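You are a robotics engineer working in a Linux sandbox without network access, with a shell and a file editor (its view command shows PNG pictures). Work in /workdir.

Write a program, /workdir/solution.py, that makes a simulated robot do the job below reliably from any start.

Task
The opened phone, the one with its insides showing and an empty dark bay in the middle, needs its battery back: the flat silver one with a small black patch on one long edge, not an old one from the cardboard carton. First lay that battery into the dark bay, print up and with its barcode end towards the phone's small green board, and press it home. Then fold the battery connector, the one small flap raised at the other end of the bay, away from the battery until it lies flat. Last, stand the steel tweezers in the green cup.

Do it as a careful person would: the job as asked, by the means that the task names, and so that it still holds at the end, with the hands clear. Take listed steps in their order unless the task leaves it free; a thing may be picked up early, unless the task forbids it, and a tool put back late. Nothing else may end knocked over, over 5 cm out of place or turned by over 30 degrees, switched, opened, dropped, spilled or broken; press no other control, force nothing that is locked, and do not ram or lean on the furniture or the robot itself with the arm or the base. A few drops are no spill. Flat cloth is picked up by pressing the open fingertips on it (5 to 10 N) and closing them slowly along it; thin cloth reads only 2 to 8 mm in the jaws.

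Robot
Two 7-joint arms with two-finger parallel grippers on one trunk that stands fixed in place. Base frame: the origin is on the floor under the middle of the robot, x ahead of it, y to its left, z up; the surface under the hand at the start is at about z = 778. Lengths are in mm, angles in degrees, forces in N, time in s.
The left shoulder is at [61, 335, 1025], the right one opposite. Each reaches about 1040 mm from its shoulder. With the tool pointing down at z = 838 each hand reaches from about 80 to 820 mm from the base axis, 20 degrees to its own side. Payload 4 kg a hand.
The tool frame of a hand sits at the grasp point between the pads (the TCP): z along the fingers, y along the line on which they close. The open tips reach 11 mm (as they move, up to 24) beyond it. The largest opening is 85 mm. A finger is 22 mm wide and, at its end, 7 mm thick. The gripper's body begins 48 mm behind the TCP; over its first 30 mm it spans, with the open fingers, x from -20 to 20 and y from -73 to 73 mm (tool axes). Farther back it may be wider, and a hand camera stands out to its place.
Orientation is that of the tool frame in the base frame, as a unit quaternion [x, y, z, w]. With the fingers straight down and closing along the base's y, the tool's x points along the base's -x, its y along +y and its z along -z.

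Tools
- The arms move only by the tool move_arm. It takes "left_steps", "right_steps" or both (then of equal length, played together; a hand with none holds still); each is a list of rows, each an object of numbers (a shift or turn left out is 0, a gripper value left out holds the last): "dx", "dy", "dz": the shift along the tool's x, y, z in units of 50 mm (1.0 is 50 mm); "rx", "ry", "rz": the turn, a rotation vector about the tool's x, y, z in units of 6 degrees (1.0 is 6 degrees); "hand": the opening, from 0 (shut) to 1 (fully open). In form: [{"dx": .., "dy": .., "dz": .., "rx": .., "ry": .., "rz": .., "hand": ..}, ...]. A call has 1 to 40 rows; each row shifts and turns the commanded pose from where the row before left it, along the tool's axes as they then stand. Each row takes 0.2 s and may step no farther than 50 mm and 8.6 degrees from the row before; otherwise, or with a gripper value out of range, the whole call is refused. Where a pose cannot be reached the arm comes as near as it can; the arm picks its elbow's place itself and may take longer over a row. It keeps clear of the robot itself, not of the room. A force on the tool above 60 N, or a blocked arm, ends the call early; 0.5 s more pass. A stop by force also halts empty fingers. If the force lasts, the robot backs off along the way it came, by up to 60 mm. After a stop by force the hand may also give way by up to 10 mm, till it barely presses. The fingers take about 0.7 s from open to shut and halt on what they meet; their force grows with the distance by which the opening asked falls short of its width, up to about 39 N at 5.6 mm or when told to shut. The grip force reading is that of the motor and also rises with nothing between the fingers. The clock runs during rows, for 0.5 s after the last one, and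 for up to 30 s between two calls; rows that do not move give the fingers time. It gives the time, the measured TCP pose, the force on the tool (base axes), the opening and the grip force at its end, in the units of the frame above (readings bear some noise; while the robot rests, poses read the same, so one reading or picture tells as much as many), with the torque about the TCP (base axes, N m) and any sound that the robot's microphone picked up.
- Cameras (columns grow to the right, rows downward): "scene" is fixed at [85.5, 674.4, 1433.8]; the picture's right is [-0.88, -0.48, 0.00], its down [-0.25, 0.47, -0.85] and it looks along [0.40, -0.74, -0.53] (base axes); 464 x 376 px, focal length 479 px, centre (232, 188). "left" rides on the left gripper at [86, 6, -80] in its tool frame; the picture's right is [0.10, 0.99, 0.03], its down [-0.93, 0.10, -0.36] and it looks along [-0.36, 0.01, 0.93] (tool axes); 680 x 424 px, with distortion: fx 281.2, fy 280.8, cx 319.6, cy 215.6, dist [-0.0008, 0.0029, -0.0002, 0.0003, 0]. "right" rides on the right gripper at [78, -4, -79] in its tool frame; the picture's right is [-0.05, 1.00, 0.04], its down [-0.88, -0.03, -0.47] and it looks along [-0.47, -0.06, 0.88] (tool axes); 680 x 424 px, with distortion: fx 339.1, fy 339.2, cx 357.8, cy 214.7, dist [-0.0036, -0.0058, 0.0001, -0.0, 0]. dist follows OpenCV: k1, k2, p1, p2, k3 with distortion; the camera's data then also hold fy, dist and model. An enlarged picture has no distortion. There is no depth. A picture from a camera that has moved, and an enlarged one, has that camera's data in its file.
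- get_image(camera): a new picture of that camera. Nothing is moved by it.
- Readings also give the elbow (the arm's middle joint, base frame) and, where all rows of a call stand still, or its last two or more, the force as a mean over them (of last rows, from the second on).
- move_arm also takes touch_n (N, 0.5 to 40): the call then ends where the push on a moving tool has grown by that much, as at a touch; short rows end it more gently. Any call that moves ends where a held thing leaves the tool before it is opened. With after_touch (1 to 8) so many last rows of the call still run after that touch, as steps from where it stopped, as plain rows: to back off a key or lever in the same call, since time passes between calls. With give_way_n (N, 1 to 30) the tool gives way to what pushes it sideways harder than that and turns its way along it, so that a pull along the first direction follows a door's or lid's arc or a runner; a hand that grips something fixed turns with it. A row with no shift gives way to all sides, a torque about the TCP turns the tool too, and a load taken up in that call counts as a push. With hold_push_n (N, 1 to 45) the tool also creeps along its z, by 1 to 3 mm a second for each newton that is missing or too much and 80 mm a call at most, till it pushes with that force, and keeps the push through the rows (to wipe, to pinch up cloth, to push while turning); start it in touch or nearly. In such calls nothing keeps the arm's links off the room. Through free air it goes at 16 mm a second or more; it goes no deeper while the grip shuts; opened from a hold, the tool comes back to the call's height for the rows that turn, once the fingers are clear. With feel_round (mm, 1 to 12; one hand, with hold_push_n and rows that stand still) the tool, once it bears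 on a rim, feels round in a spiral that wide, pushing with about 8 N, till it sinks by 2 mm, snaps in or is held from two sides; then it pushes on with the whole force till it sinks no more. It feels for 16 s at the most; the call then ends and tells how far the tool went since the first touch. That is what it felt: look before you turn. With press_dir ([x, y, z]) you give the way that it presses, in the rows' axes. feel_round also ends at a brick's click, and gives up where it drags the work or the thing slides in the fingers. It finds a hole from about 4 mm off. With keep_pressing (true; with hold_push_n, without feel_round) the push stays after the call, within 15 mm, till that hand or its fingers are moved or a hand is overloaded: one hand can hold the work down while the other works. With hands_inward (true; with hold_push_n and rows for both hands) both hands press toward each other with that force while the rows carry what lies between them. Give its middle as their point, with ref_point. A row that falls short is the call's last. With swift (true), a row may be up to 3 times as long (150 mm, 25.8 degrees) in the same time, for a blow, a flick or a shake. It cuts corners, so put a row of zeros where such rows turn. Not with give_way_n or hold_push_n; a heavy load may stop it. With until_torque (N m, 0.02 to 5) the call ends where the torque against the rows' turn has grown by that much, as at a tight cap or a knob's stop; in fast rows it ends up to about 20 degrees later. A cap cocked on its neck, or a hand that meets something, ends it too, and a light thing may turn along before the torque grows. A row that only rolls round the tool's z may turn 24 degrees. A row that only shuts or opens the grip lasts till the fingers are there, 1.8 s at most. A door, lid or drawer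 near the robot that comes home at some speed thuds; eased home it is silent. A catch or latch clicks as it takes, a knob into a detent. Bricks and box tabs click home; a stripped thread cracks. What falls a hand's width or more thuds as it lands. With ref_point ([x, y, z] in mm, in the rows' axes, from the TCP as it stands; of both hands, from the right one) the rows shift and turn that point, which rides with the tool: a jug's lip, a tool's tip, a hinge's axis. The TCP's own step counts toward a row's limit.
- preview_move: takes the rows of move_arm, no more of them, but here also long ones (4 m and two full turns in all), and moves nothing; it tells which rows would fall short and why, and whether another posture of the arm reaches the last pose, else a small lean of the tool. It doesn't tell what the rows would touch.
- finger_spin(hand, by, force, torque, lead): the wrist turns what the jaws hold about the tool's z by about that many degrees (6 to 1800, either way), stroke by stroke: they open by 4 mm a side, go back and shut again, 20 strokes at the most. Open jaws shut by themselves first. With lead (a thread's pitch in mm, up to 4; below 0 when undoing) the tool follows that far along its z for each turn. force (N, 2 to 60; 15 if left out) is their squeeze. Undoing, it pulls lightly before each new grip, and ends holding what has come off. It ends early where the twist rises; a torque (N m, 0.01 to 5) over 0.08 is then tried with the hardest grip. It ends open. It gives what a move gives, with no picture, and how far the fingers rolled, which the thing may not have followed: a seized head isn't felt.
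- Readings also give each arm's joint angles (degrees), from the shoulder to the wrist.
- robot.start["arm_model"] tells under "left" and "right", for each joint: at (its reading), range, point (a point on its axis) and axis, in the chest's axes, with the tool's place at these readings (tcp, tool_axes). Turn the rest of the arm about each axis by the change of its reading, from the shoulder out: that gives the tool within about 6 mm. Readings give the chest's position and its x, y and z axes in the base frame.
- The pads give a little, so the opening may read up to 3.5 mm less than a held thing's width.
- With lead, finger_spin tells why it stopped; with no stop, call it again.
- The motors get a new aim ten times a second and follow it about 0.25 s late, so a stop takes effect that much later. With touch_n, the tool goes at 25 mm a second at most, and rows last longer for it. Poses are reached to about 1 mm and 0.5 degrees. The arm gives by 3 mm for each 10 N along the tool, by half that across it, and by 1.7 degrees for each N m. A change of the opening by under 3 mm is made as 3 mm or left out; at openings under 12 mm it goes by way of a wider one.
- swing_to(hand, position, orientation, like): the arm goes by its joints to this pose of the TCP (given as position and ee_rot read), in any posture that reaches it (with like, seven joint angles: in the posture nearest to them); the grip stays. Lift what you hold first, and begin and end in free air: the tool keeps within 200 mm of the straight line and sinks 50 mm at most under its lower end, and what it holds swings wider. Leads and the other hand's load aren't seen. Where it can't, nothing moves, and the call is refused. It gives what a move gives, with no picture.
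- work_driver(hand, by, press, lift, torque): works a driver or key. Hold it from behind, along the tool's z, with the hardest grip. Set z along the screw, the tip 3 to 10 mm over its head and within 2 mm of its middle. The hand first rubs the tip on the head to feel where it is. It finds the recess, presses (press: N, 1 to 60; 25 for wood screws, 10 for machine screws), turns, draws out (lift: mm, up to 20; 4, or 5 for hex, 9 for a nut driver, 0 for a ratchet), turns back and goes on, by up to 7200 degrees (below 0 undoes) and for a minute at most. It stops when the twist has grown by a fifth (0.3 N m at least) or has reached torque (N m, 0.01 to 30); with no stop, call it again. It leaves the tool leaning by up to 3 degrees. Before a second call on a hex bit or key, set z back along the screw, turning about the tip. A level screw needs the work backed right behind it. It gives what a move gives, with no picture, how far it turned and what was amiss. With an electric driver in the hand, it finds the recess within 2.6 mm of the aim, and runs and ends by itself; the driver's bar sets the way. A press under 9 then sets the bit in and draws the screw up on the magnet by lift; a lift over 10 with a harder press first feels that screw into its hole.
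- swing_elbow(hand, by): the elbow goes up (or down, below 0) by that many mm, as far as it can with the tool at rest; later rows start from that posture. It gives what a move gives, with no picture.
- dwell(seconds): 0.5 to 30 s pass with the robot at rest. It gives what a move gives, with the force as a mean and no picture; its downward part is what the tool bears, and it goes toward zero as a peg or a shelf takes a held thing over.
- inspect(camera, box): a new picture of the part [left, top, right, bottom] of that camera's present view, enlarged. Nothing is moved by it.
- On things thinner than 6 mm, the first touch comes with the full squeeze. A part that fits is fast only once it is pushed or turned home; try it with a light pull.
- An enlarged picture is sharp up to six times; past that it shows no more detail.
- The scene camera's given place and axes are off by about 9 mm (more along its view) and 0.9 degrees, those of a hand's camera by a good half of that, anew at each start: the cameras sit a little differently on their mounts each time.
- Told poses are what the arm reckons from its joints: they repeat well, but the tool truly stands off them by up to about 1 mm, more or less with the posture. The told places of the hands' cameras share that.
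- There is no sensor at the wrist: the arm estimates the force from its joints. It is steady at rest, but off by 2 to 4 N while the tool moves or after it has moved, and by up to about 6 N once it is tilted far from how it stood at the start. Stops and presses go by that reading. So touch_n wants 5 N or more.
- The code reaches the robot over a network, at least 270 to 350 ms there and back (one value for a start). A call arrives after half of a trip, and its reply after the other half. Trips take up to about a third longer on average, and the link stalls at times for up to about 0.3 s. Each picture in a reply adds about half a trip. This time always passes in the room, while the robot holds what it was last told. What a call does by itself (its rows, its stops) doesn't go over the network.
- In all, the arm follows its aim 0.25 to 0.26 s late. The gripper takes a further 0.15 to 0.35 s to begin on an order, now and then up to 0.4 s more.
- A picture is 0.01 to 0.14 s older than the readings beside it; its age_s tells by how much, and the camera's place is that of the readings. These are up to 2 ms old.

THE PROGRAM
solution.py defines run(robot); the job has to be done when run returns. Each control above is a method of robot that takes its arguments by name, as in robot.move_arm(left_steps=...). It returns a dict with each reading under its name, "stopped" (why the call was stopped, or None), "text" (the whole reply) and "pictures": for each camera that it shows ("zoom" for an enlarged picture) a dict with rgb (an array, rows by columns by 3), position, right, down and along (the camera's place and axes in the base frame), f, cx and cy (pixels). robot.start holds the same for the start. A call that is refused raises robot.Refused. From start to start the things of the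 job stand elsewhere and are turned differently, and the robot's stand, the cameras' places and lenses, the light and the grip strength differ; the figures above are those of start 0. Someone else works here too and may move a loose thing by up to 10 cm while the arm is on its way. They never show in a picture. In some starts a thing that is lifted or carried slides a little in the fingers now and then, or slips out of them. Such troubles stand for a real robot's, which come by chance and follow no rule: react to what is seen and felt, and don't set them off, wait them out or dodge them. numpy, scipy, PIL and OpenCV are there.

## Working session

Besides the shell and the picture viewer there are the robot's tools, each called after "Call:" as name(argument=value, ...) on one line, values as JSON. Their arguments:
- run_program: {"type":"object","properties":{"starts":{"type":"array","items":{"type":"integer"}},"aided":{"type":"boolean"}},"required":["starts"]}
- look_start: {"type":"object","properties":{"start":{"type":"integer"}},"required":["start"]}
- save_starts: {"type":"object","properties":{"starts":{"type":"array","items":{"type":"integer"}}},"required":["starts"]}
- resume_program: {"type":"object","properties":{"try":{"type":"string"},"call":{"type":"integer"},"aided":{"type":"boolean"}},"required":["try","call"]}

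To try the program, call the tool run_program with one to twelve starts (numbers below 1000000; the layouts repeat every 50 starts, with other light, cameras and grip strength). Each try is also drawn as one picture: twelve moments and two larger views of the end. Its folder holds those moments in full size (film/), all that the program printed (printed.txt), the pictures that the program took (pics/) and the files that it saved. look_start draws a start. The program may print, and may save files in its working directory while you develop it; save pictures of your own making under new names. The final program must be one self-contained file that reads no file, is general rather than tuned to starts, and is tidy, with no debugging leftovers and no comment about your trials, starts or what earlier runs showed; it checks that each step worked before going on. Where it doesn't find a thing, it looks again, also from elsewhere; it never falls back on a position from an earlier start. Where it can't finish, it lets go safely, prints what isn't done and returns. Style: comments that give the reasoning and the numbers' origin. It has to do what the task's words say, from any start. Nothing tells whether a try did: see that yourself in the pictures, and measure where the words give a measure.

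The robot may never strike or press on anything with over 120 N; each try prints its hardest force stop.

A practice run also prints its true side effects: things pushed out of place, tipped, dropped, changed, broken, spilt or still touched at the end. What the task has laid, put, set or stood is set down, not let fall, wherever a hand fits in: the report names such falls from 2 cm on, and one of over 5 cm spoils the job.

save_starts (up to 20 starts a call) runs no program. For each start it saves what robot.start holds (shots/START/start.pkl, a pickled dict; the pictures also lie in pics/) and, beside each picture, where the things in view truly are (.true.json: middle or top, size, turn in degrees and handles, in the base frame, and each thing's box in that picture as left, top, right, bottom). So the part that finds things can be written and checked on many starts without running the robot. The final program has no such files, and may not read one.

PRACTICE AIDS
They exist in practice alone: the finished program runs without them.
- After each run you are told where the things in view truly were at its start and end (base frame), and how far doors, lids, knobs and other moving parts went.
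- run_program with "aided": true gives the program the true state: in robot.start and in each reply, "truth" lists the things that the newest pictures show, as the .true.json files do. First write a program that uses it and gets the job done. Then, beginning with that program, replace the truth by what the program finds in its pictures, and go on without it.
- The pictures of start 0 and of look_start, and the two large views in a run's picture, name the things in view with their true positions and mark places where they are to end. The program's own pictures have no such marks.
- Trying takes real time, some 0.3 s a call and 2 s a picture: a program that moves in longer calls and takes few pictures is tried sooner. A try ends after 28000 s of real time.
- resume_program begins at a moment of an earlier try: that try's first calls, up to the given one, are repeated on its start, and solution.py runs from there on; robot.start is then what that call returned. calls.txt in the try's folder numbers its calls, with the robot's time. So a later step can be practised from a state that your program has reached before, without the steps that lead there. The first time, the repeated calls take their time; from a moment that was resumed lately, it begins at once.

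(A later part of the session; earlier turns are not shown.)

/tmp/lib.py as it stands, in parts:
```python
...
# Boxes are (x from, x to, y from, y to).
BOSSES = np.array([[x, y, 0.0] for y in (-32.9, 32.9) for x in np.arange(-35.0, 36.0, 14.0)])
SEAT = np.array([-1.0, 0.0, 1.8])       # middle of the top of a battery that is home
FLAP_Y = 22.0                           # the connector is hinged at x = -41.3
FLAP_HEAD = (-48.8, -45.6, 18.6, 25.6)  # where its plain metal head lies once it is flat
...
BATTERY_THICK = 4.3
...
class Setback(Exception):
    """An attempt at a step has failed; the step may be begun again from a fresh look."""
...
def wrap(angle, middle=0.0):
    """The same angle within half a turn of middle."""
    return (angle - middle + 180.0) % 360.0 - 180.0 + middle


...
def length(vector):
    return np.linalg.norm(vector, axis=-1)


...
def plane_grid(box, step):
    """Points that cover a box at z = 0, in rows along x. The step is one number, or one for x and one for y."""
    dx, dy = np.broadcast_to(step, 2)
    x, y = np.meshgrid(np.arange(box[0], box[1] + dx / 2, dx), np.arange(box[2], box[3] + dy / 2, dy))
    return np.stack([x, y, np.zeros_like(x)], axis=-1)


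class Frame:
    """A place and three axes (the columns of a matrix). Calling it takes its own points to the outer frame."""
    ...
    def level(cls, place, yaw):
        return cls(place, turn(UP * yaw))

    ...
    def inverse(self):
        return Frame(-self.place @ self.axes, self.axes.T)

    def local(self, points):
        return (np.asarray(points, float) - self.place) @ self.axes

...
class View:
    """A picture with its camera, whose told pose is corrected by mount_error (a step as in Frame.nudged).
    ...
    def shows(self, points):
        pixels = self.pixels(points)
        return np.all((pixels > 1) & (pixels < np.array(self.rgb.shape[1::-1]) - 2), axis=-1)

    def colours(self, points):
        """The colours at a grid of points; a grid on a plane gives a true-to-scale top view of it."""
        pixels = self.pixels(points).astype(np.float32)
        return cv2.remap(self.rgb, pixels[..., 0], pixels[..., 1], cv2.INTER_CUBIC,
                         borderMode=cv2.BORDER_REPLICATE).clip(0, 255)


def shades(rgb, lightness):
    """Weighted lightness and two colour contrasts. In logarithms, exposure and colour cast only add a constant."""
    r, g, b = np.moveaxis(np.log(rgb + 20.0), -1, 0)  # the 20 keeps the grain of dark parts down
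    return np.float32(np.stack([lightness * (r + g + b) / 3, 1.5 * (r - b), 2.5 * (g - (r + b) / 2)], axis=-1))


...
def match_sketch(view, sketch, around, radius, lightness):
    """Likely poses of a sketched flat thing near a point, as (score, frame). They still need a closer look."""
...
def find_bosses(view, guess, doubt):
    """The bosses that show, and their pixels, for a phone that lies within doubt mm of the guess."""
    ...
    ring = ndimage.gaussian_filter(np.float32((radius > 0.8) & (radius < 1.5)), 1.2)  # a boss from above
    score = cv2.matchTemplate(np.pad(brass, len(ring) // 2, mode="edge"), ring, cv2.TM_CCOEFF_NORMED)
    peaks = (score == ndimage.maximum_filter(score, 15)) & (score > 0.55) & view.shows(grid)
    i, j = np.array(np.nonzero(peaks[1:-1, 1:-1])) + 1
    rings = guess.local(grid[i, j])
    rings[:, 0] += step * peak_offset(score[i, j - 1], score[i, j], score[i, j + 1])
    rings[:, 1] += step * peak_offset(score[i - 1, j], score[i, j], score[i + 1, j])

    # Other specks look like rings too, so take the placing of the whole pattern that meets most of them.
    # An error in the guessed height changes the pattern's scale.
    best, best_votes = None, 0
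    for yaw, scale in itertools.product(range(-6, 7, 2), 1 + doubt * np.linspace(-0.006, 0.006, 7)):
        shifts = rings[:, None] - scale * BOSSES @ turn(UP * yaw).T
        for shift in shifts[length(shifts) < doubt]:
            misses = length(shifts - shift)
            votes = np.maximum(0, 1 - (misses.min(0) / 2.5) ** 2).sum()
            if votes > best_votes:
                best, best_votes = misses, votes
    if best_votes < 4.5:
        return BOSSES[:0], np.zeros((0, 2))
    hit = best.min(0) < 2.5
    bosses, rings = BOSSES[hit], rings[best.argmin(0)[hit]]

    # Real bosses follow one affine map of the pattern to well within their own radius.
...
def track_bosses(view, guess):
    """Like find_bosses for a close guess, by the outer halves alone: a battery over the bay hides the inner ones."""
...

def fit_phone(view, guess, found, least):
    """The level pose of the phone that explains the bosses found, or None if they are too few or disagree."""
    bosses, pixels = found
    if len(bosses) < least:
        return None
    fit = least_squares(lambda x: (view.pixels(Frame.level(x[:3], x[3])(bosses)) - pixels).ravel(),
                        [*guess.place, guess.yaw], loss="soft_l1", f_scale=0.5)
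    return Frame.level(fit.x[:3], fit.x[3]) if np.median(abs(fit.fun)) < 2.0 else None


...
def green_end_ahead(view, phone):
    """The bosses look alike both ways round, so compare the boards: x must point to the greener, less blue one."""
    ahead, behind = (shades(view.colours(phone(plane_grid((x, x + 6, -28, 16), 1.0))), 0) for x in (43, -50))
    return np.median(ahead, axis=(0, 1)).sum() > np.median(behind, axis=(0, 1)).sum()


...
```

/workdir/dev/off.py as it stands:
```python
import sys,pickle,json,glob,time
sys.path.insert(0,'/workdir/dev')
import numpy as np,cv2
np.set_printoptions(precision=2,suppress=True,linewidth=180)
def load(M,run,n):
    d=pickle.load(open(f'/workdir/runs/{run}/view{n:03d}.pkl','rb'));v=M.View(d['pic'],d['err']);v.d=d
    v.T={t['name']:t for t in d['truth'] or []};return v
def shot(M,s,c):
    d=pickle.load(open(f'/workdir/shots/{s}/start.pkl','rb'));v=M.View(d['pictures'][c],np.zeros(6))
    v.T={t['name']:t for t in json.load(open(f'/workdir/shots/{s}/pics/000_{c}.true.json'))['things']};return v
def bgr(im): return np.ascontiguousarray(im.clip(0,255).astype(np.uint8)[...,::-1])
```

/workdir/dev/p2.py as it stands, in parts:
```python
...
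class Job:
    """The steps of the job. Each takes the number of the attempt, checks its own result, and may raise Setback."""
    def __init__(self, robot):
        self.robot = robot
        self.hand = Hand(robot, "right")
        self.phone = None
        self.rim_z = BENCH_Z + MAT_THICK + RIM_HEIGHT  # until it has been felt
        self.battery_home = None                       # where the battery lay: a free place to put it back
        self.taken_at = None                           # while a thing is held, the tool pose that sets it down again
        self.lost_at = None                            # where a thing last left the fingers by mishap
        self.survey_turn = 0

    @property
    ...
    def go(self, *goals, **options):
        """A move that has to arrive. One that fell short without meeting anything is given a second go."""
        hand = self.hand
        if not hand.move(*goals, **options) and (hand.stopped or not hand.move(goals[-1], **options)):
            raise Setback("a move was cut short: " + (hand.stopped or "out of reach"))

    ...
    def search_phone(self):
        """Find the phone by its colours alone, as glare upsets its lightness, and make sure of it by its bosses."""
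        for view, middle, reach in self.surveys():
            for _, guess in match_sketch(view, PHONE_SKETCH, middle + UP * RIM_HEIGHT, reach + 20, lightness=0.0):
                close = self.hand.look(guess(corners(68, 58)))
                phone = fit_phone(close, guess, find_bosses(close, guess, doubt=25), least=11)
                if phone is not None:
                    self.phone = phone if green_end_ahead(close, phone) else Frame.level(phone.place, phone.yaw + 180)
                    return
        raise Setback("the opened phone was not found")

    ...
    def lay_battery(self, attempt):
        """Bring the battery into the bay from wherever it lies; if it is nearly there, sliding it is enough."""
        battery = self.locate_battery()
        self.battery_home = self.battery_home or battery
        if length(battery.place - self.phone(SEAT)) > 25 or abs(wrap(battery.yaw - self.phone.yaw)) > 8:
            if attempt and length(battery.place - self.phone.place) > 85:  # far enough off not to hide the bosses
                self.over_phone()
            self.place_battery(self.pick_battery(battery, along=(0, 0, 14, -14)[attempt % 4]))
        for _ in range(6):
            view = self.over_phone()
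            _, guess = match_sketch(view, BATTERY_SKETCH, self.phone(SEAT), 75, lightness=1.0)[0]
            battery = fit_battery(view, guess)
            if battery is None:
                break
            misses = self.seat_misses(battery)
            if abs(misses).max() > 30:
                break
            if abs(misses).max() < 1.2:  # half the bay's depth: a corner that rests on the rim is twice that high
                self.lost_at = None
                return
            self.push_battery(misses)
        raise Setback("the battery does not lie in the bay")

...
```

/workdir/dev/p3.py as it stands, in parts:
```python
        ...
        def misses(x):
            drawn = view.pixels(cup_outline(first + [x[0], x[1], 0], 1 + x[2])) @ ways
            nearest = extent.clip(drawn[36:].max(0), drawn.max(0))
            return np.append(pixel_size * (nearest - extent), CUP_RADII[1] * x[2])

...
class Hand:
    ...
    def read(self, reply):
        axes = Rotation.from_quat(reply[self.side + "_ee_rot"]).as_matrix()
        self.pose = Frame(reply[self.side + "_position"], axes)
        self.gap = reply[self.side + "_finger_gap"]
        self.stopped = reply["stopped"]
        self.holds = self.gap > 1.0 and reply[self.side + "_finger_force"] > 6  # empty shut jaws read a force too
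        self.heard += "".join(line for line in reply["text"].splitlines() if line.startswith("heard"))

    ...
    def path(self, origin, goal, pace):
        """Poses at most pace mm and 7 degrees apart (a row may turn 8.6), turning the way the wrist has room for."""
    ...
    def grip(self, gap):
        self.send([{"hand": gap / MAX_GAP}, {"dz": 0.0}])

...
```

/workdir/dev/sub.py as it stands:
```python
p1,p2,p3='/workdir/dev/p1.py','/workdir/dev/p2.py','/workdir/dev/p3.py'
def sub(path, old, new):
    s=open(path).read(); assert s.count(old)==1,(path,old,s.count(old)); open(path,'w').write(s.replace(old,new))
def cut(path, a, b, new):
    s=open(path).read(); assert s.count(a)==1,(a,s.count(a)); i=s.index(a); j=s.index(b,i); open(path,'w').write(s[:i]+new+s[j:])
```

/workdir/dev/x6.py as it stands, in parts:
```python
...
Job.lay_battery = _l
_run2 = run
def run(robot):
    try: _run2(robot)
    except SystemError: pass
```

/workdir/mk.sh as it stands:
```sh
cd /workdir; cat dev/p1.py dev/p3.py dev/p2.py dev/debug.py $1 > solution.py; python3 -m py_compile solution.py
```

View /workdir/v/a.png

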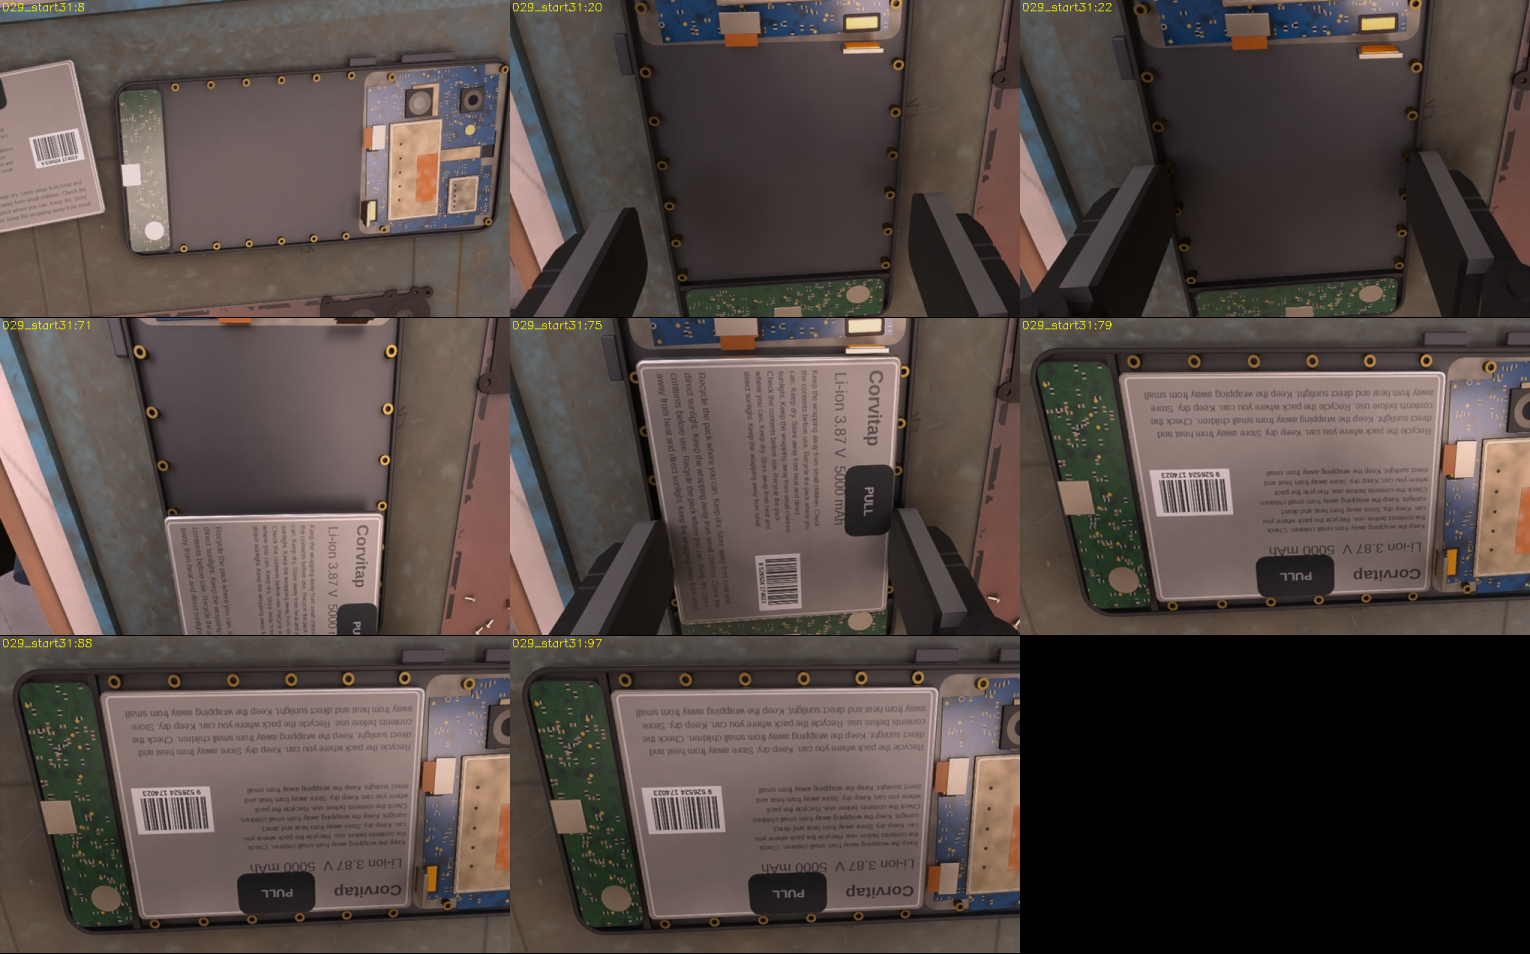

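```bash
cd /workdir; cat > dev/ribbon.py <<'E'
import sys,glob,re,json,os,pickle
sys.path[:0]=['/tmp','/workdir/dev']
import numpy as np,cv2,lib as M
from off import load,bgr
rows=[];tops=[]
RIB=(-43.6,-41.8,-10.5,-4.5)
def warm(v,ph):
    a,b=(np.median(M.shades(v.colours(ph(M.plane_grid(RIB,0.5)+[x,0,0])),0)[...,1]) for x in (0,7))
    return a-b
for r in sorted(glob.glob('/workdir/runs/0[12]*')):
    if not os.path.exists(r+'/log.txt') or r[14:17]<'018' or r[14:17]=='024': continue
    for m in re.finditer(r'fit_phone view(\d+) .* -> <(\S+) (\S+) (\S+) y(\S+)',open(r+'/log.txt').read()):
        v=load(M,os.path.basename(r),int(m[1]));ph=M.Frame.level([float(m[i]) for i in (2,3,4)],float(m[5]))
        vis=v.shows(ph(M.plane_grid(RIB,0.5))).all()
        w=[warm(v,ph*M.Frame([s,0,0])) if v.shows((ph*M.Frame([s,0,0]))(M.plane_grid(RIB,0.5))).all() else np.nan for s in (0,-28,-14,14,28)]
        top=bgr(v.colours(ph(M.plane_grid((-52,-34,-16,2),0.2))))
        cv2.rectangle(top,(int((RIB[0]+52)*5),int((RIB[2]+16)*5)),(int((RIB[1]+52)*5),int((RIB[3]+16)*5)),(0,255,0),1)
        rows.append((w,os.path.basename(r),int(m[1]),top))
W=np.array([r[0] for r in rows]);print(len(W),np.isnan(W).sum(0),np.nanmin(W,0),np.nanmax(W,0),np.nanpercentile(W[:,0],[1,5,50]))
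o=np.argsort(W[:,0])
for i in o[:10]: print(np.round(rows[i][0],2),rows[i][1:3])
print([rows[i][1:3] for i in o if np.isnan(W[i,0])])
ims=[rows[i][3] for i in list(o[:24])+list(o[24::len(o)//26])[:24]]
cv2.imwrite('/workdir/v/a.png',np.vstack([np.hstack(ims[i:i+12]) for i in range(0,48,12)]))
E
python3 dev/ribbon.py
```

```text
380 [  9 314 223   1   0] [ 0.61 -0.08  0.15 -0.02 -0.03] [2.06 0.   0.47 0.02 0.02] [0.63 0.68 1.17]
[ 0.61 -0.01  0.29 -0.   -0.  ] ('022_start51', 49)
[ 0.61 -0.01  0.29 -0.   -0.  ] ('022_start51', 65)
[0.61  nan 0.22 0.   0.01] ('027_start22', 57)
[ 0.62 -0.01  0.32 -0.    0.  ] ('022_start51', 57)
[0.63  nan 0.41 0.   0.  ] ('027_start75', 101)
[ 0.64   nan  0.41  0.   -0.  ] ('027_start75', 109)
[ 0.64 -0.01  0.34 -0.   -0.  ] ('023_start58', 8)
[ 0.65   nan  0.41 -0.   -0.01] ('027_start75', 93)
[0.65  nan 0.34 0.01 0.  ] ('023_start57', 60)
[0.65  nan 0.32 0.   0.01] ('023_start57', 68)
[('027_start122', 73), ('023_start70016', 37), ('029_start31', 71), ('027_start53', 72), ('022_start51', 37), ('022_start54', 39), ('020_start15', 38), ('027_start72', 38), ('023_start52', 39)]
```

View /workdir/v/a.png

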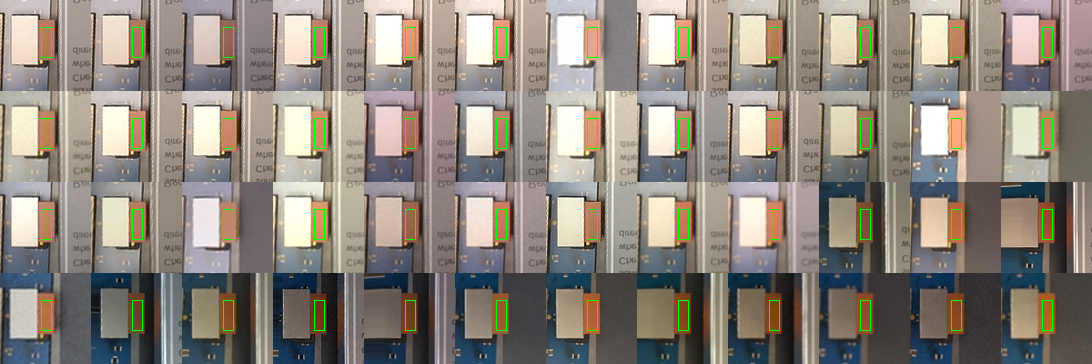

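```bash
cd /workdir; sed -i 's/+\[x,0,0\])),0)\[...,1\]) for x in (0,7))/+[0,y,0])),0)[...,1]) for y in (0,12))/' dev/ribbon.py; python3 dev/ribbon.py | head -4
cat > dev/refind.py <<'E'
import sys,glob,re,json,os,pickle
sys.path[:0]=['/tmp','/workdir/dev']
import numpy as np,cv2,lib as M
from off import load,bgr
# surveys taken while the battery lay on or near the phone
def show(v,ph,name):
    out=[]
    for sc,g in M.match_sketch(v,M.PHONE_SKETCH,ph.place+[10,10,0],170,lightness=0.0):
        out.append((round(float(sc),2),*np.round(ph.local(g.place)[:2],1).tolist(),round(M.wrap(g.yaw-ph.yaw))))
    print(name,out[:3])
for r in sorted(glob.glob('/workdir/runs/02[02379]*')):
    if not os.path.exists(r+'/log.txt'): continue
    ph=None;lost=False
    for l in open(r+'/log.txt'):
        m=re.match(r'fit_phone view(\d+) .* -> <(\S+) (\S+) (\S+) y(\S+)',l)
        if m: ph=M.Frame.level([float(m[i]) for i in (2,3,4)],float(m[5]))
    for l in open(r+'/log.txt'):
        if l.startswith('SETBACK'): lost=True
        m=re.match(r'match_sketch view(\d+) -> \[\(np.float32\(\S+ <(\S+) (\S+) (\S+) y(\S+)',l)
        if m and lost:
            lost=False;show(load(M,os.path.basename(r),int(m[1])),ph,(r[14:],np.round(ph.local([float(m[i]) for i in (2,3,4)])[:2]).tolist()))
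E
python3 dev/refind.py
```

```text
380 [  9 314 223   1   0] [ 0.64 -0.81 -0.16 -0.05 -0.06] [ 1.92 -0.55 -0.    0.05  0.04] [0.66 0.74 1.17]
[ 0.64   nan -0.08  0.01  0.03] ('027_start75', 101)
[ 0.64   nan -0.08  0.01  0.02] ('027_start75', 109)
[ 0.66   nan -0.07  0.01  0.02] ('027_start75', 93)
('020_start17', [15.0, -0.0]) [(0.56, 0.9, 5.7, 5), (0.42, -5.0, -16.7, -15), (0.41, -4.3, 26.3, 25)]
('020_start8', [61.0, -2.0]) [(0.47, 1.0, 4.2, 5), (0.41, -4.1, -18.5, -15), (0.39, -4.1, 26.4, 25)]
('022_start18', [82.0, -6.0]) [(0.53, 0.5, 5.6, 5), (0.45, -5.4, -18.8, -15), (0.44, -5.1, 26.6, 25)]
('022_start18', [61.0, -1.0]) [(0.5, 0.5, 5.6, 5), (0.44, -5.4, -18.8, -15), (0.41, -5.1, 26.6, 25)]
('022_start19', [44.0, 0.0]) [(0.48, 0.8, 8.0, 8), (0.43, -3.0, -15.1, -12), (0.39, 44.4, 99.4, 78)]
('022_start50', [52.0, -2.0]) [(0.47, 0.8, 5.7, 6), (0.44, -4.8, -16.7, -14), (0.38, -5.2, 27.6, 26)]
('023_start1011', [106.0, -10.0]) [(0.65, -1.3, 0.1, 1), (0.52, -4.0, 21.2, 21), (0.48, -7.0, -22.6, -19)]
('023_start58', [-1.0, 0.0]) [(0.58, 0.4, 0.3, 0), (0.46, -2.7, 21.1, 20), (0.42, -6.2, -22.1, -20)]
('027_start122', [76.0, -4.0]) [(0.48, 0.0, 4.9, 5), (0.4, -4.7, -17.8, -15), (0.4, 44.7, 99.7, 80)]
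('027_start122', [14.0, 4.0]) [(0.49, 1.5, 5.0, 5), (0.42, -4.7, -17.8, -15), (0.37, -3.5, 26.2, 25)]
('027_start53', [75.0, -4.0]) [(0.49, 0.2, 3.4, 3), (0.41, -5.5, -19.2, -17), (0.4, -3.8, 24.3, 23)]
('027_start53', [15.0, 0.0]) [(0.5, 0.2, 3.4, 3), (0.42, -5.5, -19.2, -17), (0.4, -3.8, 24.3, 23)]
('029_start31', [64.0, -5.0]) [(0.47, 0.5, 7.2, 7), (0.4, -4.6, -16.8, -13), (0.4, 114.2, 41.2, 47)]
('029_start31', [15.0, 1.0]) [(0.47, 0.5, 7.2, 7), (0.4, -4.2, -15.3, -13), (0.37, 125.0, 23.6, 52)]
```

```bash
cd /workdir/dev; PYTHONPATH=. python3 - <<'E'
from sub import *
p1='/workdir/dev/p1.py';p2='/workdir/dev/p2.py'
sub(p1,'''BOSSES = np.array([[x, y, 0.0] for y in (-32.9, 32.9) for x in np.arange(-35.0, 36.0, 14.0)])
''','''BOSSES = np.array([[x, y, 0.0] for y in (-32.9, 32.9) for x in np.arange(-35.0, 36.0, 14.0)])
RIBBON = (-43.6, -41.8, -10.5, -4.5)    # the display's orange cable at the end of the bay
''')
sub(p1,'''    # Other specks look like rings too, so take the placing of the whole pattern that meets most of them.
    # An error in the guessed height changes the pattern's scale.
''','''    # Other specks look like rings too, so take the placing of the whole pattern that meets most of them; of equal
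    # ones, that nearest to the guess. An error in the guessed height changes the pattern's scale.
''')
sub(p1,"range(-6, 7, 2)","range(-10, 11, 2)")
sub(p1,"votes = np.maximum(0, 1 - (misses.min(0) / 2.5) ** 2).sum()","votes = np.maximum(0, 1 - (misses.min(0) / 2.5) ** 2).sum() - 0.001 * length(shift)")
sub(p1,'''def fit_phone(view, guess, found, least):
    """The level pose of the phone that explains the bosses found, or None if they are too few or disagree."""
''','''def ribbon_missing(view, phone):
    """Whether the ribbon's place is in the picture but not orange. The ribbon is redder than the frame by over 0.6."""
    spot = plane_grid(RIBBON, 0.5)
    ribbon, frame = (np.median(shades(view.colours(phone(spot + [0, y, 0])), 0)[..., 1]) for y in (0, 12))
    return view.shows(phone(spot)).all() and ribbon - frame < 0.3


def fit_phone(view, guess, found, least):
    """The level pose of the phone that explains the bosses found, or None if they are too few or disagree.

    Ten bosses or fewer also fit a phone that lies one pitch further along, so then the ribbon has to agree too.
    """
''')
sub(p1,'''    return Frame.level(fit.x[:3], fit.x[3]) if np.median(abs(fit.fun)) < 2.0 else None
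''','''    phone = Frame.level(fit.x[:3], fit.x[3])
    if np.median(abs(fit.fun)) > 2.0 or (len(bosses) <= 10 and ribbon_missing(view, phone)):
        return None
    return phone
''')
sub(p2,"find_bosses(close, guess, doubt=25), least=11)\n                if phone is not None:","find_bosses(close, guess, doubt=25), least=6)\n                if phone is not None:  # a battery that lies on it may hide half of them")
sub(p2,'''        self.survey_turn = 0
''','''        self.only_sliding = False                      # whether this attempt moves the battery without lifting it
        self.survey_turn = 0
''')
sub(p2,'''        if length(battery.place - self.phone(SEAT)) > 25 or abs(wrap(battery.yaw - self.phone.yaw)) > 8:
''','''        nearly_there = length(battery.place - self.phone(SEAT)) < 25 and abs(wrap(battery.yaw - self.phone.yaw)) < 8
        self.only_sliding = nearly_there and not self.only_sliding  # not again, if that has just failed
        if not self.only_sliding:
''')
E
cd ..; cat dev/x5.py; cat dev/p1.py dev/p3.py > /tmp/lib.py; cat > dev/refind2.py <<'E'
import sys,glob,re,json,os,pickle,time
sys.path[:0]=['/tmp','/workdir/dev']
import numpy as np,cv2,lib as M,old
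from off import load,bgr
err=load(M,'029_start31',79).d['err']
def pic(n):
    f=f'/workdir/runs/028_start31/pics/{n:03d}_zoom';p=json.load(open(f+'.json'));p['rgb']=cv2.imread(f+'.png')[...,::-1];return M.View(p,err)
v=pic(92)
for k,(sc,g) in enumerate(M.match_sketch(v,M.PHONE_SKETCH,np.array([408,80,784]),150,0.0)):
    c=pic(93+k);t=time.time();b=M.find_bosses(c,g,25);ph=M.fit_phone(c,g,b,6)
    print(sc,g.place,g.yaw,len(b[0]),ph and (ph.place,ph.yaw,M.green_end_ahead(c,ph)),time.time()-t)
# every earlier fit must come out the same
n=0
for r in sorted(glob.glob('/workdir/runs/02[2379]*')):
    for m in re.finditer(r'fit_phone view(\d+) <(\S+) (\S+) (\S+) y(\S+) \S+ -> (?:None|<(\S+) (\S+) (\S+) y(\S+))',open(r+'/log.txt').read()):
        v=load(M,os.path.basename(r),int(m[1]));g=M.Frame.level([float(m[i]) for i in (2,3,4)],float(m[5]))
        h=v.d['pose'][0][2]-g.place[2]
        b=M.track_bosses(v,g) if h<26 and abs(v.d['gap']-62)<2 else M.find_bosses(v,g,25 if h>200 else 6.5)
        ph=M.fit_phone(v,g,b,6 if h>200 else 4);n+=1
        if (ph is None)!=(m[6] is None) or ph and np.linalg.norm(ph.place-[float(m[i]) for i in (6,7,8)])>0.3: print(r[14:],m[0],h,len(b[0]),ph and ph.place)
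print(n)
E
python3 dev/refind2.py
```

```text
# experiment: emulate "someone moved it" by shifting the program's belief once at several moments
_done = set()
def _once(k):
    if k in _done: return False
    _done.add(k); P('SHIFT', k); print('shift', k); return True
def _after(name, fn):
    f = getattr(Job, name)
    def g(self, *a, **k):
        r = f(self, *a, **k)
        return fn(self, r) if _once(name) else r
    setattr(Job, name, g)
def _ph(dx, dy, dyaw):
    def fn(self, r):
        self.phone = self.phone * Frame.level([dx, dy, 0], dyaw); return r
    return fn
_after('search_phone', _ph(40, 30, 10))
_after('pick_battery', _ph(20, -35, 12))
_after('lay_battery', _ph(10, -60, 0))
_after('press_battery', _ph(30, -70, 5))
_after('locate_cup', lambda s, r: r + [-50, 80, 0])
_after('locate_tweezers', lambda s, r: (r[0] * Frame.level([-20, 70, 0], -15), r[1]))
0.4600741 [409.8  115.86 784.  ] -80.00000000000003 9 (array([405.74, 116.21, 784.06]), np.float64(-83.342140449302), np.True_) 0.18635892868041992
0.38724875 [386.5  119.33 784.  ] -100.0 0 None 0.16120338439941406
0.3834047 [430.51 123.02 784.  ] -59.999999999999986 0 None 0.10629487037658691
0.38187364 [386.67  77.13 784.  ] 5.0 0 None 0.13216495513916016
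023_start1012 fit_phone view8 <330.00 87.00 786.60 y-90.00 t0.00> -> None 243.9999999999999 6 [330.1   88.27 783.95]
023_start1012 fit_phone view29 <313.58 89.62 786.60 y-95.00 t0.00> -> None 244.4999999999999 6 [330.49  88.52 784.2 ]
308
```

```bash
cd /workdir; python3 - <<'E'
import pickle
V={20:(1,20,2,-4),21:(1,14,0,0),23:(1,-14,1,0),24:(1,-30,25,15),27:(0,14,0,0),28:(0,-14,0,0),29:(0,28,1,0),25:(2,14,0,0)}
K={tuple(map(float,pickle.load(open(f'shots/{s}/start.pkl','rb'))['right_position'])):v for s,v in V.items()}
open('dev/x7.py','w').write('''
_K = %r
_V = []
_run2 = run
def run(robot):
    _V.append(min(_K.items(), key=lambda kv: length(np.subtract(kv[0], robot.start['right_position'])))[1]); print('variant', _V)
    _run2(robot)
_place = Job.place_battery
def _p(self, held):
    if _V and _V[0][0] < 2:
        drop, dx, dy, dyaw = _V[0]
        if drop:
            t = self.phone * Frame([17, 0, BATTERY_THICK + 12]) * held.inverse()
            self.go(Frame(t.place, self.hand.aim.axes), t, pace=15)
            self.hand.grip(68)
        _V.clear()
        self.phone = self.phone * Frame.level([dx, dy, 0], dyaw)
        if drop: raise Setback('dropped on purpose')
    return _place(self, held)
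Job.place_battery = _p
_lay = Job.lay_battery
def _l(self, attempt):
    _lay(self, attempt)
    if _V:
        _, dx, dy, dyaw = _V.pop(); self.phone = self.phone * Frame.level([dx, dy, 0], dyaw)
Job.lay_battery = _l
Job.stand_tweezers = lambda s, a: None
''' % K)
E
bash mk.sh dev/x7.py
```

```text
(no output)
```

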